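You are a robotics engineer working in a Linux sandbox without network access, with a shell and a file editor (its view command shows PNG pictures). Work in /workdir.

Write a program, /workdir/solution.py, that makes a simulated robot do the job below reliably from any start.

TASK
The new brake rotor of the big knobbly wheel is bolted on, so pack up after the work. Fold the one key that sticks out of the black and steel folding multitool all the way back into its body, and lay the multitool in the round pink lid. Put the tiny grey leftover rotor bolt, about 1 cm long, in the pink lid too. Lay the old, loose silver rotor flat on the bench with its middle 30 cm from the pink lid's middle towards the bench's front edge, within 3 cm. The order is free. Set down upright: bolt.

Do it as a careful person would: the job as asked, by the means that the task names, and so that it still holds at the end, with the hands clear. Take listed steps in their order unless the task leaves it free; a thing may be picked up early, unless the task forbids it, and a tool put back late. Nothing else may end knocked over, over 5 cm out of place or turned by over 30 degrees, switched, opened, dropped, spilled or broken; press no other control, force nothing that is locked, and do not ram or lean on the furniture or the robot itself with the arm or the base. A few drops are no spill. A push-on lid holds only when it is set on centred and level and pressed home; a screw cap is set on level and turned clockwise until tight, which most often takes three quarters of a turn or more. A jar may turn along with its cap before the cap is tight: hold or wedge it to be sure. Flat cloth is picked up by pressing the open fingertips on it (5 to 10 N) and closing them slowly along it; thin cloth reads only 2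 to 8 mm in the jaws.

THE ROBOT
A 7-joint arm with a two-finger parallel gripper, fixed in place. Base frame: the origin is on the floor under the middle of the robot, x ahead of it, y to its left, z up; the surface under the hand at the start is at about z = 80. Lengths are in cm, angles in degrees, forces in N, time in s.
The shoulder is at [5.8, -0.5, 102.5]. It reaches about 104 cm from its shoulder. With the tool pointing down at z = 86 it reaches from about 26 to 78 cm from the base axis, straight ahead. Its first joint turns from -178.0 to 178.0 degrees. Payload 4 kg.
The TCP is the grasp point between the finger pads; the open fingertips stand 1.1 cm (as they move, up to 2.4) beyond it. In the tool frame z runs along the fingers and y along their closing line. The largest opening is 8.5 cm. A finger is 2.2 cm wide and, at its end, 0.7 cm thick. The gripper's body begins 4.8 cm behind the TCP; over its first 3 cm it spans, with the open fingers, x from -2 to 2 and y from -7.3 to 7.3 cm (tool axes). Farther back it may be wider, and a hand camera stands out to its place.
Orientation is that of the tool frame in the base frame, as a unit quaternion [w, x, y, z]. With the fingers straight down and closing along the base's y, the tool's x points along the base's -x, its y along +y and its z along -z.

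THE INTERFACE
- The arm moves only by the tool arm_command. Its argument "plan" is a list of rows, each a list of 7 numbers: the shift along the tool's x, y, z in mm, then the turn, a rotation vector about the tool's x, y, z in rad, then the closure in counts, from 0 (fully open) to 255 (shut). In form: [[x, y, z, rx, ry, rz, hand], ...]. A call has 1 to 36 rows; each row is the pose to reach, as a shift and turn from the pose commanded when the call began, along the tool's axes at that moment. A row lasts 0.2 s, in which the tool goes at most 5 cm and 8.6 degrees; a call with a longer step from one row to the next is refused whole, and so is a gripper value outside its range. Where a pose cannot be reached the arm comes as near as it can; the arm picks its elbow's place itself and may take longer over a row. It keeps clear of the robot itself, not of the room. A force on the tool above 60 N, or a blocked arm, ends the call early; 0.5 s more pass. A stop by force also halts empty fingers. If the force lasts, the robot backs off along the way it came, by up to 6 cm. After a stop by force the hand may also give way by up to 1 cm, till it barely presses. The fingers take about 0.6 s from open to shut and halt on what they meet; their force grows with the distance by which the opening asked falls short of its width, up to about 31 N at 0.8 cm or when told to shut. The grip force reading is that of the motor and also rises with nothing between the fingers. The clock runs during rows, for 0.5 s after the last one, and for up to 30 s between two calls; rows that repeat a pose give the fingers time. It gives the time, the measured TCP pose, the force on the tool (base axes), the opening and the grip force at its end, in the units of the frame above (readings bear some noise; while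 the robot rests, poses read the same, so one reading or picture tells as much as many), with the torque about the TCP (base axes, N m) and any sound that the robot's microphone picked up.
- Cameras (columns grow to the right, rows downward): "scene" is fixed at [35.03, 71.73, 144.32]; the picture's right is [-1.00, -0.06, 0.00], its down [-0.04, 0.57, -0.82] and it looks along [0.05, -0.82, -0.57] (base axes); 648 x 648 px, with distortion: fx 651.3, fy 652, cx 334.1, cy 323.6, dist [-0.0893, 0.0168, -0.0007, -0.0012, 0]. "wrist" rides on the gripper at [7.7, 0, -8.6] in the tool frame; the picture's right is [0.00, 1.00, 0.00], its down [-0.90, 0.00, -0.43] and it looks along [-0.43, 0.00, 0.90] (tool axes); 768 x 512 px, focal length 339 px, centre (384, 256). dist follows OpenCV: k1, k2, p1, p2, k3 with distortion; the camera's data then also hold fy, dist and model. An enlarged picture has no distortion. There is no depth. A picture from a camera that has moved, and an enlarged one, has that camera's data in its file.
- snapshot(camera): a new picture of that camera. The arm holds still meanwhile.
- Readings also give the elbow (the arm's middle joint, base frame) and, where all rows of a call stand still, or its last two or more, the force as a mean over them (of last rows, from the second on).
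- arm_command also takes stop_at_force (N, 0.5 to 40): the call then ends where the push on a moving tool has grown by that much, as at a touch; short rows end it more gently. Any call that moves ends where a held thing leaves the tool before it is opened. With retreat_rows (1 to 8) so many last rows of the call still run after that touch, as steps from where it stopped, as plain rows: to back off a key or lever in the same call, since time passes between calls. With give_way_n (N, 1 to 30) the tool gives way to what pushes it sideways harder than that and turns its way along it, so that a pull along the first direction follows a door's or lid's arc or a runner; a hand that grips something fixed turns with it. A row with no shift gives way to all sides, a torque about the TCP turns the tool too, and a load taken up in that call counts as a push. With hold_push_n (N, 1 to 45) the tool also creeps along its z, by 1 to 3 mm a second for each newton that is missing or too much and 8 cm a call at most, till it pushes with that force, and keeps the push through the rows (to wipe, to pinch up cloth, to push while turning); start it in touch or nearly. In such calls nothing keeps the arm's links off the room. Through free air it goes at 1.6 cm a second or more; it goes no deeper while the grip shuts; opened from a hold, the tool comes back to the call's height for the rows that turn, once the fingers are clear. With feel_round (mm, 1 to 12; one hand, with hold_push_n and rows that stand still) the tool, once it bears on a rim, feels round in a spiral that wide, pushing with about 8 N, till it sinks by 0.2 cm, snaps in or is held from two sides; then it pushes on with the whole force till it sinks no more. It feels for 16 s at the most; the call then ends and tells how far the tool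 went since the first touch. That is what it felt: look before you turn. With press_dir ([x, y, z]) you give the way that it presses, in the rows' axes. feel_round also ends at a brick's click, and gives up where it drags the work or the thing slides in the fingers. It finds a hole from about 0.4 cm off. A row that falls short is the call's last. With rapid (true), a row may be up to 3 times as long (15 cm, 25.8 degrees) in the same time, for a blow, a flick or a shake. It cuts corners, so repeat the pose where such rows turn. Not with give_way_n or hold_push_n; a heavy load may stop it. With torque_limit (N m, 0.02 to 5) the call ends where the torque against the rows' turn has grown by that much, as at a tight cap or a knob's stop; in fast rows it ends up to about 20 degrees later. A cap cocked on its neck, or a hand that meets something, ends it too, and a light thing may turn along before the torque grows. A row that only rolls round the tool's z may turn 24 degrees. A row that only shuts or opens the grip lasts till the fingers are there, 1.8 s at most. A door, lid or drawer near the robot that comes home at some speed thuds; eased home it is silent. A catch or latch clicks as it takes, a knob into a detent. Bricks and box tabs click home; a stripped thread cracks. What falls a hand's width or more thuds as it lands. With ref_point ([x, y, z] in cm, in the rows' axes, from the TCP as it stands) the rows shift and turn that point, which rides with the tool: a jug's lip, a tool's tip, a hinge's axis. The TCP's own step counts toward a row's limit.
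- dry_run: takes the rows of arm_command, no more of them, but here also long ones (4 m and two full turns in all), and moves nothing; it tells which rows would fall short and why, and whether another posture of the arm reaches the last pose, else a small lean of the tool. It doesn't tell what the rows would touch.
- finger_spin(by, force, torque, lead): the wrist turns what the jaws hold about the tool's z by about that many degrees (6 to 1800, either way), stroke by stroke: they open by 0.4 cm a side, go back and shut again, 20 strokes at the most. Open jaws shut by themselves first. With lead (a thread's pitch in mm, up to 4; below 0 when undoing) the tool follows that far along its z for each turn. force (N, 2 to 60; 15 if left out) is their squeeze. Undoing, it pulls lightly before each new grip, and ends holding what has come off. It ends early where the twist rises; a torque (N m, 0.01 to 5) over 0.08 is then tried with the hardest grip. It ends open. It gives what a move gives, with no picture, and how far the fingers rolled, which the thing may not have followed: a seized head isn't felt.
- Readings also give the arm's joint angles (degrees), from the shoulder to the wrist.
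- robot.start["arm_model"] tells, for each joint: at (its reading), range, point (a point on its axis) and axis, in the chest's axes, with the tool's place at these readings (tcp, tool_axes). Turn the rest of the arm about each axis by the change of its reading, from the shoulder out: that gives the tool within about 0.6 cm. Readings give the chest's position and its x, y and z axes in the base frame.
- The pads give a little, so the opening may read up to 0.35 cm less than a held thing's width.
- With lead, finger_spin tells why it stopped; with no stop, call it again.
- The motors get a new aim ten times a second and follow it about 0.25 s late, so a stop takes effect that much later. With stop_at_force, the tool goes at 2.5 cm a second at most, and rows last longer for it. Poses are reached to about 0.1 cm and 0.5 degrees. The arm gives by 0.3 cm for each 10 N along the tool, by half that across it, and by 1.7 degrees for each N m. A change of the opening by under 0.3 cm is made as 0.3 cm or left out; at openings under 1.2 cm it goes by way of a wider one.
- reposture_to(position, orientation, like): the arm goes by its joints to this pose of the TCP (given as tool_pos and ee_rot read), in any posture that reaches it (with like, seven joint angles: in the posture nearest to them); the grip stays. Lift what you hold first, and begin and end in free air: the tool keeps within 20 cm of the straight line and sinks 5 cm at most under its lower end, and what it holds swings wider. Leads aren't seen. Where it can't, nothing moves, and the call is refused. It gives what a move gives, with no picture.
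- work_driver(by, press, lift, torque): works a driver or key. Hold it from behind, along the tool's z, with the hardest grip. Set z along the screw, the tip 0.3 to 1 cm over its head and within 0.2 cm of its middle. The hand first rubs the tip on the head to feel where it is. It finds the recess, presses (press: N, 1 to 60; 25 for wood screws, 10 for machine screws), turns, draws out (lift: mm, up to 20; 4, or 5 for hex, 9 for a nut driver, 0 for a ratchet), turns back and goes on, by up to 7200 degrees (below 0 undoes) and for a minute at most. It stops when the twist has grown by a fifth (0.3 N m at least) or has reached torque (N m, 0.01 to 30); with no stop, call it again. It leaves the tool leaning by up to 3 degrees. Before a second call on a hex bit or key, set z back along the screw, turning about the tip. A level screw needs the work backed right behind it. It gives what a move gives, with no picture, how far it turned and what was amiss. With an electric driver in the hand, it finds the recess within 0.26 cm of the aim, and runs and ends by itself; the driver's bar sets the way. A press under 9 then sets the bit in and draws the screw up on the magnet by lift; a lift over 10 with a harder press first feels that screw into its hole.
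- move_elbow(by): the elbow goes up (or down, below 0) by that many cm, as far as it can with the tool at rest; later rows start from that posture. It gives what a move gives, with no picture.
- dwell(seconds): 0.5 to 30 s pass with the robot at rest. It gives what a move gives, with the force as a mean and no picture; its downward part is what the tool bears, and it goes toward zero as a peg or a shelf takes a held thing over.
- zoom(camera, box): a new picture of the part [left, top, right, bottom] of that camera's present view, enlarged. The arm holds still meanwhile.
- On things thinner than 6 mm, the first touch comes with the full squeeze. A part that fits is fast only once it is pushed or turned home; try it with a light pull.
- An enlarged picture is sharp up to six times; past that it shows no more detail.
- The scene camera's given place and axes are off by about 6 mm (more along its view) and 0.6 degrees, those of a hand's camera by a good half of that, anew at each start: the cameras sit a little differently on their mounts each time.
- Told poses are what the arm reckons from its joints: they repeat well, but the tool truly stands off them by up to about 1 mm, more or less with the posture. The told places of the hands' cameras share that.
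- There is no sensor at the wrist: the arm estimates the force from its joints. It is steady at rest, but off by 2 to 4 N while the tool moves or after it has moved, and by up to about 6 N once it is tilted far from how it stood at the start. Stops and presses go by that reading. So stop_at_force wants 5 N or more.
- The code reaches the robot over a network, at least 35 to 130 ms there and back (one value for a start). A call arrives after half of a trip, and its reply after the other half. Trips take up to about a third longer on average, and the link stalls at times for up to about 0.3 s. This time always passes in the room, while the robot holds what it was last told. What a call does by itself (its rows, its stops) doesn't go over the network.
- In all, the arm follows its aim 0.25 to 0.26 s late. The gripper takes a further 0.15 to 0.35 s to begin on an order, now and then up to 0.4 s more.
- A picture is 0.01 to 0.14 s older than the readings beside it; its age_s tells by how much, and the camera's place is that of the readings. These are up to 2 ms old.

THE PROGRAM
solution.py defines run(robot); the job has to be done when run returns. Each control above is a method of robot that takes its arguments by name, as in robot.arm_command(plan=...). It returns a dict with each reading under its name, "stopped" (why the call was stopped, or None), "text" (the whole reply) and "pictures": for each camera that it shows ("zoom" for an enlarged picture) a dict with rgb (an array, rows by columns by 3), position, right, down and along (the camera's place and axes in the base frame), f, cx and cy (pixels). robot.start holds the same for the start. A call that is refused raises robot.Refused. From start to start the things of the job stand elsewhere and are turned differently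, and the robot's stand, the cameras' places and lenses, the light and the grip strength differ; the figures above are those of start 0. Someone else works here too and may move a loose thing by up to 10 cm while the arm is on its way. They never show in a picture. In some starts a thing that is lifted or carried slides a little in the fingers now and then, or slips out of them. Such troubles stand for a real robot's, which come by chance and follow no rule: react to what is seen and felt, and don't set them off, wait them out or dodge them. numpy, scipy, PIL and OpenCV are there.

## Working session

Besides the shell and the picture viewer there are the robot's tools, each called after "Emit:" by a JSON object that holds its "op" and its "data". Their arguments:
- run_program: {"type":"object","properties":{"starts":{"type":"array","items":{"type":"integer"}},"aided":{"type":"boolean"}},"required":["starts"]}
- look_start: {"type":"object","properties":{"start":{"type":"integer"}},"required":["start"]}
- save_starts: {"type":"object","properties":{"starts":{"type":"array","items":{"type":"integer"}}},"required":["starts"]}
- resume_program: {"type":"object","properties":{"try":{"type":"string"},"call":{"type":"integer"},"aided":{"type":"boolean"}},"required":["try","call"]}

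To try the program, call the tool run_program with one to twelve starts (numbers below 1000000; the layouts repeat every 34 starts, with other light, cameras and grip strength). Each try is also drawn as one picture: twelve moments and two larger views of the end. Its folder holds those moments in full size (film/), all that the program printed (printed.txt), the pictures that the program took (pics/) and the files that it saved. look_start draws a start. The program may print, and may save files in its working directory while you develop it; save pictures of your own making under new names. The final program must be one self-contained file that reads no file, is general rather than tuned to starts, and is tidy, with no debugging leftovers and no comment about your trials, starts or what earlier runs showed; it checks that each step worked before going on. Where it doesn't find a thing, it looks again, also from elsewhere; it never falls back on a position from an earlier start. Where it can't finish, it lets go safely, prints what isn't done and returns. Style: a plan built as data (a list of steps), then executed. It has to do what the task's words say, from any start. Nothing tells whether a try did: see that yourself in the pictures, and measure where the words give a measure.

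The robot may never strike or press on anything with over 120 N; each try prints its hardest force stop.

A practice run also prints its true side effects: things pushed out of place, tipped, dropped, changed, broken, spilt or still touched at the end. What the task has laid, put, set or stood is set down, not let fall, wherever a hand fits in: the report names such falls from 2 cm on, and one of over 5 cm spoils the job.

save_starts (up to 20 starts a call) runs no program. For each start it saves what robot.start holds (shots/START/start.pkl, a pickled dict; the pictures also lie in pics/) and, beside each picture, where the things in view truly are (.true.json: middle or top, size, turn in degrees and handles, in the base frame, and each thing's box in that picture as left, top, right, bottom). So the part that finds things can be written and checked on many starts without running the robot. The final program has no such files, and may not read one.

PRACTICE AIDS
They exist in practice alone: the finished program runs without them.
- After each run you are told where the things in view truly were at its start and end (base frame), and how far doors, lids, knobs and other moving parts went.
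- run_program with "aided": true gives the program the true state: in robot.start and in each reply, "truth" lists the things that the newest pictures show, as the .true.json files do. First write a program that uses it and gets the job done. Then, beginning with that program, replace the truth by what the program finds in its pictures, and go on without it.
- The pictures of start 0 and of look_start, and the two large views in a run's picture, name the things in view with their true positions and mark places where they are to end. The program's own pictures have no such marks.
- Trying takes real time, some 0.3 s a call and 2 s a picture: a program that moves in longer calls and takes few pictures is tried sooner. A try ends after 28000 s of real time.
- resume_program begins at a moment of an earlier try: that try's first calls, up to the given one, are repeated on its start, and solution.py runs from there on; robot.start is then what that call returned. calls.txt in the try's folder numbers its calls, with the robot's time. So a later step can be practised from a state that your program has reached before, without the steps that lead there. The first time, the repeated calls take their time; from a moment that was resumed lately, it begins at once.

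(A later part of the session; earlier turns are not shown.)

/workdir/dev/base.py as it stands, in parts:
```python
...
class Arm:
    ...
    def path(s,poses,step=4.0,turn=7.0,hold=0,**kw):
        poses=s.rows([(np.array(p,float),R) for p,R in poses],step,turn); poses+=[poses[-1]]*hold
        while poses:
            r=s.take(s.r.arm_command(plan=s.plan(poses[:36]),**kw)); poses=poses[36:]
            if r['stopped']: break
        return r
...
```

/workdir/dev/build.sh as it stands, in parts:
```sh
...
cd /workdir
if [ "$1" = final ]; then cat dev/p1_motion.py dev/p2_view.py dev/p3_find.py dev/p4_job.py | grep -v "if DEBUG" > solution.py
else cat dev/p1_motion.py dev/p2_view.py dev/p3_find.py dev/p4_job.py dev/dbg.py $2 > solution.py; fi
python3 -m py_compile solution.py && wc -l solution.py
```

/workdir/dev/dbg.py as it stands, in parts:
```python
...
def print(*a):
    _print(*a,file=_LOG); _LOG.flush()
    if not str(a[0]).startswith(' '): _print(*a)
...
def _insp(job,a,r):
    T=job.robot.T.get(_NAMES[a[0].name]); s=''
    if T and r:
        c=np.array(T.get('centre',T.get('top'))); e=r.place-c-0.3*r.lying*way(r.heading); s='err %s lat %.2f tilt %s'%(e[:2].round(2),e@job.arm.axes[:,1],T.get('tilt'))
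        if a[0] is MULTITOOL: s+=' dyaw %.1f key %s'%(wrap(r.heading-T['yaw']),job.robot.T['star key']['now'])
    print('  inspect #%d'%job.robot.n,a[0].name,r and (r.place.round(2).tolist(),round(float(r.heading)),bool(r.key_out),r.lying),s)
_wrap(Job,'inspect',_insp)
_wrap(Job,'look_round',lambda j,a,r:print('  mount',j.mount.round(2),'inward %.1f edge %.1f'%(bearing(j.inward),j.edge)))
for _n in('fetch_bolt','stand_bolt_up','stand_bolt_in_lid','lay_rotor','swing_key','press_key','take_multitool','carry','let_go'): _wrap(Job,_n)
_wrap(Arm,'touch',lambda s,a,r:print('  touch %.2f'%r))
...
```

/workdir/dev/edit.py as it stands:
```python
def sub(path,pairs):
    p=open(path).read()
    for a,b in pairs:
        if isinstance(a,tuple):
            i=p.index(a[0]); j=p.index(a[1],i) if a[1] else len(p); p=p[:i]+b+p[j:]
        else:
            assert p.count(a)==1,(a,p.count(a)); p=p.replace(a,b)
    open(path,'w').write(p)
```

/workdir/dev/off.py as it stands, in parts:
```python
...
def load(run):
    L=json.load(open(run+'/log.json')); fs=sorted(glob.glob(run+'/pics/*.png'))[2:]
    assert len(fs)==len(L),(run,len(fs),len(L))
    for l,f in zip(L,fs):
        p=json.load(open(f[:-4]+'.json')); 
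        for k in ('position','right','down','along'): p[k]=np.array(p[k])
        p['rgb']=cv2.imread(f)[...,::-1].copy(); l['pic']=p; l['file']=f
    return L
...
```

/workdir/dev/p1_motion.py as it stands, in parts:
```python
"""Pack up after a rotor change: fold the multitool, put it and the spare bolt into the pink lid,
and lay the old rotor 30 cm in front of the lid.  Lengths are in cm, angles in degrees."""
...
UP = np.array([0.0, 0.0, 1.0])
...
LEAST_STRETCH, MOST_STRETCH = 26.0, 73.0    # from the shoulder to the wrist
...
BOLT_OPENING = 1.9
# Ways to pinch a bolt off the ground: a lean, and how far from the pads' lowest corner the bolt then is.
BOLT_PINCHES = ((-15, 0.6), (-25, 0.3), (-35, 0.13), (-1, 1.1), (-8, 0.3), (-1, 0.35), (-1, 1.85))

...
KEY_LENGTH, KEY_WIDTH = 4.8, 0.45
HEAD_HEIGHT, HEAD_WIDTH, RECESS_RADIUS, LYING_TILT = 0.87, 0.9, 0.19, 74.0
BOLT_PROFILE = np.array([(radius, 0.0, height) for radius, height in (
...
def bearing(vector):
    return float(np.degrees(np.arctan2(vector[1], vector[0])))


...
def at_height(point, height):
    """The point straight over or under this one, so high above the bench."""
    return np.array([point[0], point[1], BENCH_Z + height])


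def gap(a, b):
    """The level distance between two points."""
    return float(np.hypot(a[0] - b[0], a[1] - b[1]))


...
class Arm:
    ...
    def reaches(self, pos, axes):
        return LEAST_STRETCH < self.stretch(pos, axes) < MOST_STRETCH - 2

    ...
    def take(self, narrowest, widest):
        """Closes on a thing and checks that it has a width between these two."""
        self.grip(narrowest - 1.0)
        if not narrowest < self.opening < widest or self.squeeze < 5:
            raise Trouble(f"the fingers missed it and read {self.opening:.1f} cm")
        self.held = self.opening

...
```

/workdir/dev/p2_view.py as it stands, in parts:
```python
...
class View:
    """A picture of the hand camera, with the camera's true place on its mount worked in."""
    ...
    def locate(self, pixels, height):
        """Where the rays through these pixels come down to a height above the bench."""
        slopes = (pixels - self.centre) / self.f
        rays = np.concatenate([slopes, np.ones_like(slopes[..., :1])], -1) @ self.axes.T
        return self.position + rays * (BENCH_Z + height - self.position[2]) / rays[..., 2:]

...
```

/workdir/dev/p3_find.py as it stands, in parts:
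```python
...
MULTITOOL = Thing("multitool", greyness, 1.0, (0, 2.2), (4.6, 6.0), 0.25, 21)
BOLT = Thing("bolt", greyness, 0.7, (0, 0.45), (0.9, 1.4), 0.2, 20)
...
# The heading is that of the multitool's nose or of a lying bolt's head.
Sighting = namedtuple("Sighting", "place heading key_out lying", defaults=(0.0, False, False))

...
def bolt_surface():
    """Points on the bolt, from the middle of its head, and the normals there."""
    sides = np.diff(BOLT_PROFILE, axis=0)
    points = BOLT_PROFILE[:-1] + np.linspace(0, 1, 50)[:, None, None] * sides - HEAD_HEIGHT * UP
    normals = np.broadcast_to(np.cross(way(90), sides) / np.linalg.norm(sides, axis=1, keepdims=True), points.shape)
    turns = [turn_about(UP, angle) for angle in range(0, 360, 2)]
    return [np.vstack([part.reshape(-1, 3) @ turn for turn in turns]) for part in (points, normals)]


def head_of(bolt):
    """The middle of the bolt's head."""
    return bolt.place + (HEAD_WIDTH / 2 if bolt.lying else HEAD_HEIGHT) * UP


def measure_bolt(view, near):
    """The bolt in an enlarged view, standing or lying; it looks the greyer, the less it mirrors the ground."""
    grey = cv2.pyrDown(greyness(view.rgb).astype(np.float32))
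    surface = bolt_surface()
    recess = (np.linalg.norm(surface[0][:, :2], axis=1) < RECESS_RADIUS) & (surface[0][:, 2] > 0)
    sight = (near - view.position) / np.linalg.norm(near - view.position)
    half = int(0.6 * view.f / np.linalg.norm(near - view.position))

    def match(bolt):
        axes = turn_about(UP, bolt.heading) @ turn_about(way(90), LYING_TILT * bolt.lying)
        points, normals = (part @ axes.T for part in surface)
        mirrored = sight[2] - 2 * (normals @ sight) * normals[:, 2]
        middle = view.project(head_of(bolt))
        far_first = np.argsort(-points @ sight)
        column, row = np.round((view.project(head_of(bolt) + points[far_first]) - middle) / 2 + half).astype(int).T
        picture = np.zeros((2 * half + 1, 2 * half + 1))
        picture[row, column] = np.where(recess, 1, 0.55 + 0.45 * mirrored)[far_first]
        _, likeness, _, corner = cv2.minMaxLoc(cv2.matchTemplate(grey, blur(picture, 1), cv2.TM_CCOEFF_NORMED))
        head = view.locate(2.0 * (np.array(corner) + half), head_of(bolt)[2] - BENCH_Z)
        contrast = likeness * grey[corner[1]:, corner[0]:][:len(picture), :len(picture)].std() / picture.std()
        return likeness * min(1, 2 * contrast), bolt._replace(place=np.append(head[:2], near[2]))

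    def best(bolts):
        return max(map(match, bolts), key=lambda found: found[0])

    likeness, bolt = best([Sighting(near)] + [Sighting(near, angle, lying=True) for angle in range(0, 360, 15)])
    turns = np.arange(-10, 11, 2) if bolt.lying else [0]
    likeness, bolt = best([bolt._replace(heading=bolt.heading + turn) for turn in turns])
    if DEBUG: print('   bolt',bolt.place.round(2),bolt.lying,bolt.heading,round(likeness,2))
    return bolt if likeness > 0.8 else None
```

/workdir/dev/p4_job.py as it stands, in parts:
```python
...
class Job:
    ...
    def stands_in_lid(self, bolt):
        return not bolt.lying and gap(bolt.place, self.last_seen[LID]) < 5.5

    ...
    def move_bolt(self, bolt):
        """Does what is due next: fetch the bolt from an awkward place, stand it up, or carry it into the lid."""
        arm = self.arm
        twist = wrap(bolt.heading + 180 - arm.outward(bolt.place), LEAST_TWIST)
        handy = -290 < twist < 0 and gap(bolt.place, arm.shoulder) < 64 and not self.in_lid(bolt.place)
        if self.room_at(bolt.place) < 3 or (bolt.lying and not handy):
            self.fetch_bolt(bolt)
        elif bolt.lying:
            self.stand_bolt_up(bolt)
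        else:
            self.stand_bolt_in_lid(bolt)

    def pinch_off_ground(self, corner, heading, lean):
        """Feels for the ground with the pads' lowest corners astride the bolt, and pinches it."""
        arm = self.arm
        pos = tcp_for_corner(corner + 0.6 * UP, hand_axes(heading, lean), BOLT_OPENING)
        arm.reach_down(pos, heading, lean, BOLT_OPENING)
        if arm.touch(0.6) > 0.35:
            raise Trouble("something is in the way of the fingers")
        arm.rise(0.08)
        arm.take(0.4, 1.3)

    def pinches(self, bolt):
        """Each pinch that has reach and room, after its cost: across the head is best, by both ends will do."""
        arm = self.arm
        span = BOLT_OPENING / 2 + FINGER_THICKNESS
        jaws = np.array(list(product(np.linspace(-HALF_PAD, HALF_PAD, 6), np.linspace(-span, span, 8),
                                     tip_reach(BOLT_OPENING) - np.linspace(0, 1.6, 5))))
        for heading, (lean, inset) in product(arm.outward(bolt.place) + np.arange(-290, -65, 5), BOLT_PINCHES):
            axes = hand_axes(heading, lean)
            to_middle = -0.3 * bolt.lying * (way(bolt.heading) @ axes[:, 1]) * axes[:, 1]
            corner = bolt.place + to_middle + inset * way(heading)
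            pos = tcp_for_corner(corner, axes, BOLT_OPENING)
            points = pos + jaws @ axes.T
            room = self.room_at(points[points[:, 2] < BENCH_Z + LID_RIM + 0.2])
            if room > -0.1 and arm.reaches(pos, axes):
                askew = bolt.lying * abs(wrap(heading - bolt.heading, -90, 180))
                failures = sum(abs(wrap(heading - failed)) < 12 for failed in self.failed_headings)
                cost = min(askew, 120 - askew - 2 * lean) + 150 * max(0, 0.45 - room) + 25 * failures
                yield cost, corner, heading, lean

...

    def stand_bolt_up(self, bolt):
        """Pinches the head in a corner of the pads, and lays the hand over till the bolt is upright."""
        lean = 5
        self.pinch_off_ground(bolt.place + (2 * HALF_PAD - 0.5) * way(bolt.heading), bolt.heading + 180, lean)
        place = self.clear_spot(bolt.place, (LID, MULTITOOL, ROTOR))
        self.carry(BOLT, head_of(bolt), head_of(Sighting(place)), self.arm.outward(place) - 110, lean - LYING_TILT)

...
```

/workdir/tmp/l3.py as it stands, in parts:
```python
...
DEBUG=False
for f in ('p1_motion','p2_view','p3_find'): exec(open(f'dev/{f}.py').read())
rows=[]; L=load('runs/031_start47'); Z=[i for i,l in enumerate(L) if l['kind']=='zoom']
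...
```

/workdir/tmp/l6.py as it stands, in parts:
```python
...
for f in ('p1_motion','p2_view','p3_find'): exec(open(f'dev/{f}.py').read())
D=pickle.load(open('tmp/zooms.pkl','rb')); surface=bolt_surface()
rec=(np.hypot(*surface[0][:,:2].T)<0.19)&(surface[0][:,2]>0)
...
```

```bash
cd /workdir; python3 - <<'EOF'
import sys; sys.path.insert(0,'dev')
from edit import sub
sub('dev/p1_motion.py',[
("HEAD_HEIGHT, HEAD_WIDTH, RECESS_RADIUS, LYING_TILT = 0.87, 0.9, 0.19, 74.0",
 "UPRIGHT, LYING, UPSIDE_DOWN = 0, 74, 180    # the tilts at which the bolt comes to rest\nHEAD_HEIGHTS = {UPRIGHT: 0.87, LYING: 0.45, UPSIDE_DOWN: 0.23}\nHEAD_WIDTH, RECESS_RADIUS = 0.9, 0.19"),
("(-1, 0.35), (-1, 1.85))","(-1, 0.35), (-1, 1.85), (-8, 1.8))"),
("< MOST_STRETCH - 2","< MOST_STRETCH - 1.5"),
])
sub('dev/p3_find.py',[
('"place heading key_out lying", defaults=(0.0, False, False))','"place heading key_out tilt", defaults=(0.0, False, UPRIGHT))'),
("HEAD_HEIGHT * UP\n    normals","HEAD_HEIGHTS[UPRIGHT] * UP\n    normals"),
("(HEAD_WIDTH / 2 if bolt.lying else HEAD_HEIGHT) * UP","HEAD_HEIGHTS[bolt.tilt] * UP"),
("in an enlarged view, standing or lying; it","in an enlarged view, however it rests; it"),
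("LYING_TILT * bolt.lying","bolt.tilt"),
("half = int(0.6 * view.f","half = int(0.6 * view.f"),
(("    likeness, bolt = best([Sighting(near)]","    likeness, bolt = best([bolt._replace"),
'''    on_end = [Sighting(near, bearing(-sight), tilt=tilt) for tilt in (UPRIGHT, UPSIDE_DOWN)]
    likeness, bolt = best(on_end + [Sighting(near, angle, tilt=LYING) for angle in range(0, 360, 15)])
    turns = np.arange(-10, 11, 2) if bolt.tilt == LYING else [0]
'''),
("bolt.place.round(2),bolt.lying,bolt.heading,","bolt.place.round(2),bolt.tilt,round(bolt.heading),"),
])
sub('dev/p4_job.py',[
("return not bolt.lying and gap","return bolt.tilt == UPRIGHT and gap"),
("(bolt.lying and not handy)","(bolt.tilt != UPRIGHT and not handy)"),
("        elif bolt.lying:\n            self.stand_bolt_up(bolt)","        elif bolt.tilt != UPRIGHT:\n            self.tip_bolt_up(bolt)"),
("arm.take(0.4, 1.3)","arm.take(0.3, 1.3)"),
("        span = BOLT_OPENING / 2","        lying = bolt.tilt == LYING\n        span = BOLT_OPENING / 2"),
("-0.3 * bolt.lying *","-0.3 * lying *"),("askew = bolt.lying *","askew = lying *"),
('''    def stand_bolt_up(self, bolt):
        """Pinches the head in a corner of the pads, and lays the hand over till the bolt is upright."""''',
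'''    def tip_bolt_up(self, bolt):
        """Pinches the head in a corner of the pads and lays the hand over: from its head onto its side, or upright."""'''),
("lean - LYING_TILT","lean - LYING"),
])
sub('dev/dbg.py',[("0.3*r.lying*","0.3*(r.tilt==74)*"),("bool(r.key_out),r.lying)","bool(r.key_out),r.tilt)"),("'stand_bolt_up'","'tip_bolt_up'"),
("        if a[0] is MULTITOOL:","        if a[0] is BOLT and abs(r.tilt-T.get('tilt',0))>15: s+=' WRONG TILT %d'%r.tilt\n        if a[0] is MULTITOOL:")])
EOF
grep -n "lying\b" dev/p*.py | cut -c1-110 | head
cat > tmp/l7.py <<'EOF'
import sys,time,pickle; sys.path.insert(0,'dev'); from off import *
DEBUG=False
src=''.join(open(f'dev/{f}.py').read() for f in ('p1_motion','p2_view','p3_find')).replace("    turns = np.arange(-10, 11, 2)","    SC.append([match(b)[0] for b in on_end]+[best([Sighting(near, angle, tilt=LYING) for angle in range(0, 360, 15)])[0]])\n    turns = np.arange(-10, 11, 2)")
SC=[]; exec(src)
if len(sys.argv)>1:
    D=[]
    for run in sorted(glob.glob('runs/01[8]*')+glob.glob('runs/02[3-9]*')+glob.glob('runs/0[3-9]*')):
        try: L=load(run)
        except Exception: continue
        last=None; n=0
        for l in L:
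            if l['kind']!='zoom': continue
            v=View(l['pic'],np.array(l['mount'])); T=l['truth'].get('spare bolt'); lid=l['truth']['pink lid']['top']
            near=v.locate(v.size/2,0.7); near=at_height(near,0.2 if gap(near,lid)<9.6 else 0)
            real=T is not None and gap(T['centre'],near)<1.3
            if last and gap(near,last[0])<1 and last[1]==(T and T['tilt']): continue
            last=near,T and T['tilt']; n+=1
            if n<9 or (real and T['tilt']>100): D.append(dict(run=run,n=l['n'],file=l['file'],pic={k:v for k,v in l['pic'].items() if k!='rgb'},mount=l['mount'],near=near,T=T,real=real))
    pickle.dump(D,open('tmp/zooms.pkl','wb'))
D=pickle.load(open('tmp/zooms.pkl','rb')); R={}
for d in D:
    v=View(dict(d['pic'],rgb=cv2.imread(d['file'])[...,::-1].copy()),np.array(d['mount'])); b=measure_bolt(v,d['near']); s=np.array(SC[-1])
    k=-1 if not d['real'] else 0 if d['T']['tilt']<30 else 1 if d['T']['tilt']>120 else 2
    R.setdefault(k,[]).append((s.max(),0) if k<0 else (s[k],s[k]-np.delete(s,k).max()))
    if k==1: print(d['file'],s,b and b.place-d['T']['centre'])
for k,r in sorted(R.items()): print(k,len(r),'lowest',np.sort(r,0)[:3].T,'highest',np.sort(r,0)[-3:,0])
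EOF
python3 tmp/l7.py new
```

```text
dev/p3_find.py:12:# The heading is that of the multitool's nose or of a lying bolt's head.
dev/p4_job.py:275:        lying = bolt.tilt == LYING
dev/p4_job.py:281:            to_middle = -0.3 * lying * (way(bolt.heading) @ axes[:, 1]) * axes[:, 1]
dev/p4_job.py:287:                askew = lying * abs(wrap(heading - bolt.heading, -90, 180))
runs/032_start47/pics/235_zoom.png [0.853 0.818 0.93 ] [-0.145 -0.068 -0.5  ]
-1 17 lowest [[0. 0. 0.]
 [0. 0. 0.]] highest [0.934 0.953 0.955]
0 55 lowest [[0.871 0.875 0.877]
 [0.071 0.072 0.074]] highest [0.94  0.942 0.943]
1 1 lowest [[ 0.818]
 [-0.112]] highest [0.818]
2 20 lowest [[0.91  0.912 0.919]
 [0.123 0.138 0.138]] highest [0.963 0.966 0.97 ]
```

```bash
cd /workdir; ls; ls dev; wc -l dev/p*.py
```

```text
__pycache__
dev
pics
runs
shots
solution.py
start0
summ.py
tmp
base.py
build.sh
c1.py
dbg.py
e1.py
e2.py
e3.py
e4.py
e5.py
e6.py
e7.py
e8.py
e9.py
edit.py
harness.py
mont.py
off.py
p1_motion.py
p2_view.py
p3_find.py
p4_job.py
s.sh
show.sh
texcal.py
x.sh
x1.py
x2.py
x3.py
x4.py
x5.py
x6.py
x7.py
x8.py
x9.py
  278 dev/p1_motion.py
  131 dev/p2_view.py
  168 dev/p3_find.py
  388 dev/p4_job.py
  965 total
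```

```bash
cd /workdir; cat dev/p1_motion.py dev/p2_view.py
```

```text
"""Pack up after a rotor change: fold the multitool, put it and the spare bolt into the pink lid,
and lay the old rotor 30 cm in front of the lid.  Lengths are in cm, angles in degrees."""

from collections import namedtuple
from contextlib import suppress
from itertools import product

import cv2
import numpy as np
from scipy.ndimage import map_coordinates
from scipy.optimize import least_squares, minimize
from scipy.spatial.transform import Rotation

UP = np.array([0.0, 0.0, 1.0])
BENCH_Z = 80.0
FREE_DEPTH, FREE_RADIUS = 47.0, 78.0        # the bench is clear of the wheel and in reach this far

# The hand and its camera.
FULL_OPEN = 8.5
HALF_PAD = 1.1
PAD_CORNER, FINGER_THICKNESS = 0.4, 0.7
CAMERA_IN_TOOL = np.array([7.7, 0.0, -8.6])
CAMERA_PITCH = 25.6
FINGER_SLOPE = 0.07     # rays that point further down the picture may meet the fingers
AIM_PITCH = 11.0        # a thing is looked at this far ahead of the fingers' direction
WRIST_TO_TCP = 31.0
LEAST_STRETCH, MOST_STRETCH = 26.0, 73.0    # from the shoulder to the wrist
EASY_RADIUS = 51.0
LEAST_TWIST, EASY_TWIST = -320.0, -15.0     # headings, from the arm's own direction
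LAST_JOINT_UNTWISTED = 172.0
LEAN = 25.0             # reaches the lid, and brings a corner of each pad down to the bench
CARRY = 2.4
BOLT_OPENING = 1.9
# Ways to pinch a bolt off the ground: a lean, and how far from the pads' lowest corner the bolt then is.
BOLT_PINCHES = ((-15, 0.6), (-25, 0.3), (-35, 0.13), (-1, 1.1), (-8, 0.3), (-1, 0.35), (-1, 1.85), (-8, 1.8))

# The things.
LID_RADIUS, LID_WALL, LID_RIM, LID_FLOOR = 9.75, 0.5, 1.2, 0.2
TOOL_LENGTH, TOOL_WIDTH = 7.6, 3.9
PIVOT = np.array([3.1, 0.8, 0.7])       # the key's hinge: to the nose, to the left, up
KEY_LENGTH, KEY_WIDTH = 4.8, 0.45
UPRIGHT, LYING, UPSIDE_DOWN = 0, 74, 180    # the tilts at which the bolt comes to rest
HEAD_HEIGHTS = {UPRIGHT: 0.87, LYING: 0.45, UPSIDE_DOWN: 0.23}
HEAD_WIDTH, RECESS_RADIUS = 0.9, 0.19
BOLT_PROFILE = np.array([(radius, 0.0, height) for radius, height in (
    (0, 0), (0.19, 0), (0.24, 0.06), (0.24, 0.8), (0.45, 0.8), (0.45, 0.92), (0.4, 1.03), (0.28, 1.1), (0, 1.1))])
ROTOR_RADIUS, ROTOR_THICKNESS = 8.0, 0.2
ROTOR_FROM_LID = 30.0


class Trouble(Exception):
    """A step did not go as planned; it may be tried again."""


class Lost(Trouble):
    """A thing cannot be found, so there is no use in trying again."""


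# ---------------------------------------------------------------- geometry

def way(angle):
    """The level unit vector at this compass angle."""
    return np.array([np.cos(np.radians(angle)), np.sin(np.radians(angle)), 0.0])


def bearing(vector):
    return float(np.degrees(np.arctan2(vector[1], vector[0])))


def wrap(angle, lowest=-180.0, period=360.0):
    return (angle - lowest) % period + lowest


def at_height(point, height):
    """The point straight over or under this one, so high above the bench."""
    return np.array([point[0], point[1], BENCH_Z + height])


def gap(a, b):
    """The level distance between two points."""
    return float(np.hypot(a[0] - b[0], a[1] - b[1]))


def turn_about(axis, angle):
    return Rotation.from_rotvec(np.asarray(axis) * np.radians(angle)).as_matrix()


def hand_axes(heading, lean=0.0):
    """Tool axes with a level closing line; the camera looks, and the fingers lean, along the heading."""
    y = way(heading + 90)
    z = turn_about(y, -lean) @ -UP
    return np.column_stack([np.cross(y, z), y, z])


def tip_reach(opening):
    """How far the fingertips stand beyond the TCP; they swing out on links as they close."""
    return 1.1 + 0.92 * (np.sqrt(5.71 ** 2 - (opening / 2 - 0.49) ** 2) - 4.3)


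def tcp_for_corner(point, axes, opening):
    """Where the TCP is when the point lies between the lowest corners of the leaning pads."""
    low_side = -1 if axes[2, 0] > 0.01 else 1
    return point - axes @ [low_side * HALF_PAD, 0.0, tip_reach(opening)]


# ---------------------------------------------------------------- the arm

class Arm:
    """Straight, guarded and checked moves on top of arm_command."""

    def __init__(self, robot):
        self.robot = robot
        self.counts = 0
        self.held = None        # the opening while a thing is held
        self.shoulder = np.add(robot.start["chest position"], robot.start["arm_model"]["point"][1])
        self.note(robot.start)

    def note(self, reply):
        w, x, y, z = reply["ee_rot"]
        self.pos = np.array(reply["tool_pos"], float)
        self.axes = Rotation.from_quat([x, y, z, w]).as_matrix()
        self.opening = reply["opening"]
        self.squeeze = reply["grasp_force"]
        self.joints = reply["joint angles"]
        return reply["stopped"]

    @property
    def heading(self):
        return bearing(self.axes[:, 1]) - 90

    @property
    def lean(self):
        return float(np.degrees(np.arctan2(self.axes[:, 2] @ way(self.heading), -self.axes[2, 2])))

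    def outward(self, point):
        return bearing(point - self.shoulder)

    def easy_heading(self, point):
        return self.outward(point) + EASY_TWIST

    def either_way(self, point, heading):
        """This heading or its opposite, whichever the last joint reaches more easily."""
        return wrap(heading, self.outward(point) - 172, 180)

    def stretch(self, pos, axes):
        return np.linalg.norm(pos - WRIST_TO_TCP * axes[:, 2] - self.shoulder)

    def reaches(self, pos, axes):
        return LEAST_STRETCH < self.stretch(pos, axes) < MOST_STRETCH - 1.5

    def first_reached(self, point, stances):
        """The first of these pairs of a heading and a lean with which the hand gets to a point."""
        for heading, lean in stances:
            if self.reaches(point, hand_axes(heading, lean)):
                return heading, lean
        raise Trouble("it is out of reach")

    def send(self, poses, **options):
        """One call through these poses; returns why it was stopped, if it was."""
        plan = [[*map(float, self.axes.T @ (pos - self.pos) * 10),
                 *map(float, Rotation.from_matrix(self.axes.T @ axes).as_rotvec()), self.counts]
                for pos, axes in poses]
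        return self.note(self.robot.arm_command(plan=plan, **options))

    def check_load(self):
        if self.held is not None and abs(self.opening - self.held) > 0.4:
            self.held = None
            raise Trouble("it slipped out of the fingers")

    def follow(self, poses, **options):
        """Runs through the poses; a lost load or a hand that falls short raises Trouble."""
        for first in range(0, len(poses), 36):
            part = poses[first:first + 36]
            stopped = self.send(part, **options)
            self.check_load()
            miss = np.linalg.norm(self.pos - part[-1][0])
            twist = np.degrees(Rotation.from_matrix(self.axes.T @ part[-1][1]).magnitude())
            if miss > 0.8 or twist > 3:
                raise Trouble(f"the hand fell short by {miss:.1f} cm ({stopped or 'out of reach'})")

    def line(self, pos, axes, step):
        turn = Rotation.from_matrix(self.axes.T @ axes).as_rotvec()
        rows = int(max(np.linalg.norm(pos - self.pos) / step, np.degrees(np.linalg.norm(turn)) / 7)) + 1
        return [(self.pos + (pos - self.pos) * share, self.axes @ Rotation.from_rotvec(turn * share).as_matrix())
                for share in np.arange(1, rows + 1) / rows]

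    def move(self, pos, axes=None, step=3.0, **options):
        self.follow(self.line(pos, self.axes if axes is None else axes, step), **options)

    def rise(self, by, step=1.5):
        self.move(self.pos + by * UP, step=step)

    def polar(self, pos, heading, lean, least_twist):
        """A pose as its radius and angle round the shoulder, its height, and the hand's twist and lean."""
        twist = wrap(heading - self.outward(pos), least_twist)
        return np.array([gap(pos, self.shoulder), self.outward(pos), pos[2] - BENCH_Z, twist, lean])

    def sweep(self, start, end, step):
        change = end - start
        length = np.linalg.norm([change[0], np.radians(change[1]) * max(start[0], end[0]), change[2]])
        rows = int(max(length / step, np.hypot(change[1] + change[3], change[4]) / 7)) + 1
        return [(at_height(self.shoulder + radius * way(angle), height), hand_axes(angle + twist, lean))
                for radius, angle, height, twist, lean in np.linspace(start, end, rows + 1)[1:]]

    def travel(self, pos, heading, lean=0.0, step=4.0):
        """Goes round the shoulder and turns the hand the way that its last joint allows, nearer in if need be."""
        start = self.polar(self.pos, self.heading, self.lean, self.joints[6] - LAST_JOINT_UNTWISTED - 180)
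        end = self.polar(pos, heading, lean, LEAST_TWIST)
        poses = self.sweep(start, end, step)
        if max(self.stretch(*pose) for pose in poses) > MOST_STRETCH:
            stops = [start, np.append(EASY_RADIUS, start[1:]), np.append(EASY_RADIUS, end[1:]), end]
            poses = [pose for leg in zip(stops, stops[1:]) for pose in self.sweep(*leg, step)]
        self.follow(poses)

    def settle(self, pos, axes, within=0.07):
        """Works off what joint friction has left of the way to a pose."""
        for _ in range(3):
            if np.linalg.norm(self.pos - pos) < within:
                break
            self.move(pos, axes)

    def reach_down(self, pos, heading, lean, opening, height=5.0, slack=0.0):
        """Comes down on a pose from above; something in the way may stop the hand early by up to the slack."""
        axes = hand_axes(heading, lean)
        self.travel(pos + height * UP, heading, lean)
        self.grip(opening)
        stopped = self.send(self.line(pos, axes, 0.4), stop_at_force=12)
        short = self.pos[2] - pos[2]
        if short < 0.3:
            self.settle(pos, axes)
        elif short < slack:
            self.send([(self.pos + (0.1 if stopped else 0.1 + short) * UP, axes)])
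        else:
            raise Trouble("something is in the way of the fingers")

    def touch(self, depth, drift=0.0):
        """Sinks till something bears the hand, which is due after this depth; returns how much sooner it came."""
        start, axes = self.pos, self.axes
        for _ in range(6):
            sunk = start[2] - self.pos[2]
            poses = self.line(start + (max(sunk, depth) + 0.45) * (drift - UP), axes, 0.05)[:36]
            stopped = self.send(poses, stop_at_force=9)
            self.check_load()
            lag = self.pos - poses[-1][0]
            if stopped and start[2] - self.pos[2] < sunk + 0.05:
                break
            if not stopped and lag[2] > 0.28:
                self.send([(self.pos + lag, self.axes)])
                break
        return depth - (start[2] - self.pos[2])

    def grip(self, opening):
        counts = int(np.clip(round(255 * (1 - opening / FULL_OPEN)), 0, 255))
        if counts != self.counts:
            self.counts = counts
            self.send([(self.pos, self.axes)] * 2)

    def take(self, narrowest, widest):
        """Closes on a thing and checks that it has a width between these two."""
        self.grip(narrowest - 1.0)
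        if not narrowest < self.opening < widest or self.squeeze < 5:
            raise Trouble(f"the fingers missed it and read {self.opening:.1f} cm")
        self.held = self.opening

    def release(self):
        self.held = None
        self.grip(self.opening + 1.3)

    def stand_up(self):
        """Draws the hand up and in, to an elbow-up posture with the last joint well inside its range."""
        self.send(self.line(at_height(self.pos, max(12, self.pos[2] - BENCH_Z)), self.axes, 1.0))
        angle = self.outward(self.pos)
        home = at_height(self.shoulder + 42 * way(angle), 31)
        self.send(self.line(home, self.axes, 3.0))
        x, y, z, w = map(float, Rotation.from_matrix(hand_axes(angle - 90)).as_quat())
        with suppress(self.robot.Refused):
            self.note(self.robot.reposture_to(position=home.tolist(), orientation=[w, x, y, z],
                                              like=[angle, 15, 0, 80, 0, 85, 90]))


# ---------------------------------------------------------------- pictures

class View:
    """A picture of the hand camera, with the camera's true place on its mount worked in."""

    def __init__(self, picture, mount):
        self.rgb = picture["rgb"]
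        told = np.column_stack([picture["right"], picture["down"], picture["along"]])
        self.position = picture["position"] + told @ mount[:3]
        self.axes = told @ turn_about(UP, mount[3])
        self.f = picture["f"]
        self.centre = np.array([picture["cx"], picture["cy"]]) - 0.5
        self.size = np.array(picture["rgb"].shape[1::-1])

    def project(self, points):
        local = (points - self.position) @ self.axes
        return self.centre + self.f * local[..., :2] / np.maximum(local[..., 2:], 0.1)

    def locate(self, pixels, height):
        """Where the rays through these pixels come down to a height above the bench."""
        slopes = (pixels - self.centre) / self.f
        rays = np.concatenate([slopes, np.ones_like(slopes[..., :1])], -1) @ self.axes.T
        return self.position + rays * (BENCH_Z + height - self.position[2]) / rays[..., 2:]

    def shows(self, points):
        """Whether the points lie in the picture, clear of the fingers."""
        pixels = self.project(points)
        inside = ((pixels > 0) & (pixels < self.size - 1)).all(-1)
        return inside & ((pixels[..., 1] - self.centre[1]) / self.f < FINGER_SLOPE)

    def sample(self, image, points):
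        pixels = self.project(points).astype(np.float32)
        return cv2.remap(image, pixels, None, cv2.INTER_LINEAR, borderMode=cv2.BORDER_REPLICATE)


def grid(middle, half, step, height=0.0):
    """Points of a level square, as seen from above with x to the right."""
    offsets = np.arange(-round(half / step), round(half / step) + 1) * step
    x, y = np.meshgrid(middle[0] + offsets, middle[1] + offsets)
    return np.dstack([x, y, np.full_like(x, BENCH_Z + height)])


def blur(image, sigma):
    return cv2.GaussianBlur(image.astype(np.float32), (0, 0), sigma)


def rounded(corners, radius):
    """Points round a flat shape that reaches a radius beyond these corners."""
    angles = np.radians(np.arange(0, 360, 15))
    ring = radius * np.column_stack([np.cos(angles), np.sin(angles)])
    return (np.reshape(corners, (-1, 1, 2)) + ring).reshape(-1, 2)


def prism(section, axis, low, high):
    """The corners of a solid with this section, from low to high along an axis."""
    return np.vstack([np.insert(section, axis, end, axis=1) for end in (low, high)])


def outline_step(image, pixels, reach):
    """By how much the image is higher just inside than just outside the hull of these pixels."""
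    hull = cv2.convexHull(pixels.astype(np.float32))[:, 0]
    sides = np.roll(hull, -1, 0) - hull
    ends = np.cumsum(np.linalg.norm(sides, axis=1))
    along = (np.arange(160) + 0.5) / 160 * ends[-1]
    index = np.searchsorted(ends, along)
    forward = sides[index] / np.linalg.norm(sides[index], axis=1, keepdims=True)
    points = hull[index] + sides[index] - forward * (ends[index] - along)[:, None]
    outward = reach * forward[:, ::-1] * [1, -1]
    inner, outer = (map_coordinates(image, (points + sign * outward).T[::-1], order=1, mode="nearest")
                    for sign in (-1, 1))
    return float(np.mean(inner - outer))


def fit_outline(image, parts, guesses, steps, scales):
    """The pose at which the outlines of parts(pose) follow the image best, and how well they do."""
    for scale in scales:
        soft = blur(image, scale)

        def cost(pose):
            return -np.mean([outline_step(soft, part, 1.5 * scale) for part in parts(pose)])

        first = min(np.array(guesses, float), key=cost)
        simplex = first + np.vstack([np.zeros(len(steps)), np.diag(steps)]) * scale / scales[0]
        best = minimize(cost, first, method="Nelder-Mead", options={"initial_simplex": simplex, "xatol": 0.01})
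        guesses = [best.x]
    return best.x, -best.fun


def channels(rgb):
    return np.moveaxis(blur(rgb, 0.8) + 5, 2, 0)


def woodiness(rgb):
    """Near 1 where a picture shows lit wood, near 0 where it shows something grey or dark."""
    red, _, blue = channels(rgb)
    return np.min([warmth / np.percentile(warmth, 80) for warmth in (red - blue, np.log(red / blue))], axis=0)


def greyness(rgb):
    """Near 1 on steel and black, near 0 on the wood and the pink, in light or shade."""
    red, green, blue = channels(rgb)
    tint = np.log(red / np.minimum(green, blue))
    return np.clip(1 - tint / np.median(tint[tint >= 0.6 * np.percentile(tint, 80)]), 0, 1)


def pinkness(rgb):
    red, green, blue = channels(rgb)
    return np.clip(np.log(red * blue / green ** 2) / 0.7, 0, 1)


def fit_mount(pictures):
    """The camera's shift and roll on its mount, from where the open fingers hide the wood."""
    wood = np.max([woodiness(picture["rgb"]) for picture in pictures], axis=0)
    fine, corner = 4, np.array([190, 250])
    window = cv2.resize(wood[corner[1]:420, corner[0]:-corner[0]], None, fx=fine, fy=fine)
    _, blobs, stats, _ = cv2.connectedComponentsWithStats((window < 0.55).astype(np.uint8))
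    fingers = 1 + np.argsort(stats[1:, cv2.CC_STAT_AREA])[-2:]
    hand = corner + (np.argwhere(np.isin(blobs, fingers))[:, ::-1] + 0.5) / fine - 0.5
    right, down, along = (turn_about(way(90), -CAMERA_PITCH) @ turn_about(UP, 90)).T
    in_tool = dict(pictures[0], position=CAMERA_IN_TOOL, right=right, down=down, along=along)
    face = rounded([(x, tip_reach(FULL_OPEN) - PAD_CORNER) for x in (PAD_CORNER - HALF_PAD, HALF_PAD - PAD_CORNER)], PAD_CORNER)
    pads = prism(face, 1, -FULL_OPEN / 2, FULL_OPEN / 2)

    def tops_and_inner_edges(pixels):
        left, right = pixels[pixels[:, 0] < in_tool["cx"]], pixels[pixels[:, 0] > in_tool["cx"]]
        return np.array([left[:, 1].min(), right[:, 1].min(), left[:, 0].max(), right[:, 0].min()])

    seen = tops_and_inner_edges(hand)
    return least_squares(lambda mount: tops_and_inner_edges(View(in_tool, mount).project(pads)) - seen, np.zeros(4)).x
```

```bash
cd /workdir; cat dev/p3_find.py
```

```text
# ---------------------------------------------------------------- finding things

# A thing shows as a ring of its mark (inside) with a ring free of it (outside), by at least some contrast.
Thing = namedtuple("Thing", "name mark height inside outside contrast distance")
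LID = Thing("lid", pinkness, LID_RIM, (0, 9.0), (11.0, 13.0), 0.5, 32)
MULTITOOL = Thing("multitool", greyness, 1.0, (0, 2.2), (4.6, 6.0), 0.25, 21)
BOLT = Thing("bolt", greyness, 0.7, (0, 0.45), (0.9, 1.4), 0.2, 20)
ROTOR = Thing("rotor", greyness, ROTOR_THICKNESS, (6.4, 7.8), (8.4, 9.6), 0.25, 28)

# The heading is that of the multitool's nose or of a lying bolt's head.
Sighting = namedtuple("Sighting", "place heading key_out tilt", defaults=(0.0, False, UPRIGHT))


def fit_front_edge(views, middle):
    """The direction into the bench and the distance of its front edge from the base axis."""
    points = grid(middle, 60, 0.4)
    places = np.vstack([points[view.shows(points)] for view in views])
    grey = np.concatenate([view.sample(greyness(view.rgb), points)[view.shows(points)] for view in views])
    depths = np.arange(10, 60, 0.25)

    def steps(angle):
        """How much less grey it is behind each line than before it, times how much of the line is seen."""
        counts, sums = (np.convolve(np.histogram(places @ way(angle), depths, weights=weights)[0], np.ones(6), "valid")
                        for weights in (None, grey))
        means = sums / np.maximum(counts, 1)
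        return (means[:-6] - means[6:]) * np.minimum(counts[:-6], counts[6:])

    angle = bearing(middle)
    for span, count in ((90, 91), (2, 21)):
        angle = max(angle + np.linspace(-span, span, count), key=lambda trial: steps(trial).max())
    return way(angle), depths[6 + steps(angle).argmax()]


def ring_mean(marks, seen, ring):
    """The mean mark in a ring round each point, where most of the ring is seen."""
    share, total = (cv2.filter2D(layer, -1, ring / ring.sum(), borderType=cv2.BORDER_CONSTANT)
                    for layer in (seen, marks))
    return total / np.where(share > 0.5, share, np.nan)


def spot(thing, views, points, on_bench):
    """The points of a grid at which the views suggest the thing, the likeliest first."""
    step = points[0, 1, 0] - points[0, 0, 0]
    radii = np.linalg.norm(grid((0, 0), thing.outside[1], step)[..., :2], axis=2)
    best = np.full(on_bench.shape, -1.0)
    for view in views:
        seen = (view.shows(points) & on_bench).astype(np.float32)
        marks = seen * view.sample(thing.mark(view.rgb), points)
        inside, outside = (ring_mean(marks, seen, (low <= radii) & (radii <= high))
                           for low, high in (thing.inside, thing.outside))
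        best = np.fmax(best, np.where(inside - outside > thing.contrast, inside - 2 * outside, np.nan))
    peaks = (best == cv2.dilate(best, np.ones(radii.shape))) & (best > -1)
    if DEBUG: print('   spot',thing.name,[(p[:2].round(1).tolist(),round(float(b),2)) for p,b in list(zip(points[peaks][np.argsort(-best[peaks])],np.sort(best[peaks])[::-1]))[:3]])
    return [at_height(point, 0) for point in points[peaks][np.argsort(-best[peaks])]]


def measure_disc(view, thing, radius, near):
    """The middle of the lid or the rotor, if its round outline shows there."""
    disc = prism(rounded([0, 0], radius), 2, 0, thing.height)
    pose, quality = fit_outline(thing.mark(view.rgb), lambda pose: [view.project(disc + at_height(pose, 0))],
                                [near[:2]], [0.5, 0.5], (4, 1.5))
    if DEBUG: print('   disc',thing.name,pose.round(2),round(quality,2))
    return Sighting(at_height(pose, 0)) if quality > 0.4 else None


def on_multitool(sighting, local):
    """Points given towards the multitool's nose, to its left and up, in the base frame."""
    return sighting.place + local @ turn_about(UP, sighting.heading).T


def on_key(angle, radius):
    """The point so far along the key, which is open by this angle, in the multitool's frame."""
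    return PIVOT + radius * turn_about(way(90), angle) @ way(180)


def tool_body(radius, width):
    return prism(rounded([(-PIVOT[0], PIVOT[2]), (PIVOT[0], PIVOT[2])], radius), 1, -width / 2, width / 2)


def turned_round(tool):
    return tool._replace(heading=tool.heading + 180)


def measure_multitool(view, near, nose):
    """The body's pose, if it shows there; its nose is as expected unless an empty slot tells otherwise."""
    grey = greyness(view.rgb)
    body = tool_body(0.55, TOOL_WIDTH)

    def posed(pose):
        return Sighting(np.append(pose[:2], near[2]), pose[2])

    guesses = [(*(near + shift * way(angle))[:2], angle) for angle in range(0, 180, 15) for shift in (-1, 0, 1)]
    pose, quality = fit_outline(grey, lambda pose: [view.project(on_multitool(posed(pose), body))],
                                guesses, [0.4, 0.4, 8], (5, 2.5, 1.2))
    slot = np.array([[on_key(0, radius) for radius in np.linspace(1.5, 4.5, 20)]])
    tool = posed([*pose[:2], wrap(pose[2], nose - 90, 180)])
    own, opposite = (view.sample(grey, on_multitool(end, slot)).mean() for end in (tool, turned_round(tool)))
    if DEBUG: print('   tool',pose.round(2),round(quality,2),np.round([own,opposite],2))
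    if quality < 0.22:
        return None
    if opposite < 0.6 * own:
        return turned_round(tool)._replace(key_out=True)
    return tool._replace(key_out=own < 0.6 * opposite)


def measure_key(view, tool):
    """The multitool and how far its key is open, from the side; 0 if no key stands clear of the body."""
    grey = greyness(view.rgb)
    body = view.project(on_multitool(tool, tool_body(0.9, TOOL_WIDTH + 0.5)))
    grey = blur(cv2.fillConvexPoly(grey, cv2.convexHull(body.astype(np.int32)), 0), 1.0)
    ball = rounded([0, 0], view.f * KEY_WIDTH / 2 / np.linalg.norm(tool.place - view.position))

    def quality(trial):
        ends = np.array([on_key(trial[1], radius) for radius in (2.0, KEY_LENGTH)])
        return outline_step(grey, (view.project(on_multitool(trial[0], ends))[:, None] + ball).reshape(-1, 2), 2.5)

    best = max(product([tool] if tool.key_out else [tool, turned_round(tool)], range(30, 181)), key=quality)
    if DEBUG: print('   key',best[1],round(quality(best),2),best[0] is tool)
    return best if tool.key_out or quality(best) > 0.12 else (tool, 0)


def bolt_surface():
    """Points on the bolt, from the middle of its head, and the normals there."""
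    sides = np.diff(BOLT_PROFILE, axis=0)
    points = BOLT_PROFILE[:-1] + np.linspace(0, 1, 50)[:, None, None] * sides - HEAD_HEIGHTS[UPRIGHT] * UP
    normals = np.broadcast_to(np.cross(way(90), sides) / np.linalg.norm(sides, axis=1, keepdims=True), points.shape)
    turns = [turn_about(UP, angle) for angle in range(0, 360, 2)]
    return [np.vstack([part.reshape(-1, 3) @ turn for turn in turns]) for part in (points, normals)]


def head_of(bolt):
    """The middle of the bolt's head."""
    return bolt.place + HEAD_HEIGHTS[bolt.tilt] * UP


def measure_bolt(view, near):
    """The bolt in an enlarged view, however it rests; it looks the greyer, the less it mirrors the ground."""
    grey = cv2.pyrDown(greyness(view.rgb).astype(np.float32))
    surface = bolt_surface()
    recess = (np.linalg.norm(surface[0][:, :2], axis=1) < RECESS_RADIUS) & (surface[0][:, 2] > 0)
    sight = (near - view.position) / np.linalg.norm(near - view.position)
    half = int(0.6 * view.f / np.linalg.norm(near - view.position))

    def match(bolt):
        axes = turn_about(UP, bolt.heading) @ turn_about(way(90), bolt.tilt)
        points, normals = (part @ axes.T for part in surface)
        mirrored = sight[2] - 2 * (normals @ sight) * normals[:, 2]
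        middle = view.project(head_of(bolt))
        far_first = np.argsort(-points @ sight)
        column, row = np.round((view.project(head_of(bolt) + points[far_first]) - middle) / 2 + half).astype(int).T
        picture = np.zeros((2 * half + 1, 2 * half + 1))
        picture[row, column] = np.where(recess, 1, 0.55 + 0.45 * mirrored)[far_first]
        _, likeness, _, corner = cv2.minMaxLoc(cv2.matchTemplate(grey, blur(picture, 1), cv2.TM_CCOEFF_NORMED))
        head = view.locate(2.0 * (np.array(corner) + half), head_of(bolt)[2] - BENCH_Z)
        contrast = likeness * grey[corner[1]:, corner[0]:][:len(picture), :len(picture)].std() / picture.std()
        return likeness * min(1, 2 * contrast), bolt._replace(place=np.append(head[:2], near[2]))

    def best(bolts):
        return max(map(match, bolts), key=lambda found: found[0])

    on_end = [Sighting(near, bearing(-sight), tilt=tilt) for tilt in (UPRIGHT, UPSIDE_DOWN)]
    likeness, bolt = best(on_end + [Sighting(near, angle, tilt=LYING) for angle in range(0, 360, 15)])
    turns = np.arange(-10, 11, 2) if bolt.tilt == LYING else [0]
    likeness, bolt = best([bolt._replace(heading=bolt.heading + turn) for turn in turns])
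    if DEBUG: print('   bolt',bolt.place.round(2),bolt.tilt,round(bolt.heading),round(likeness,2))
    return bolt if likeness > 0.8 else None
```

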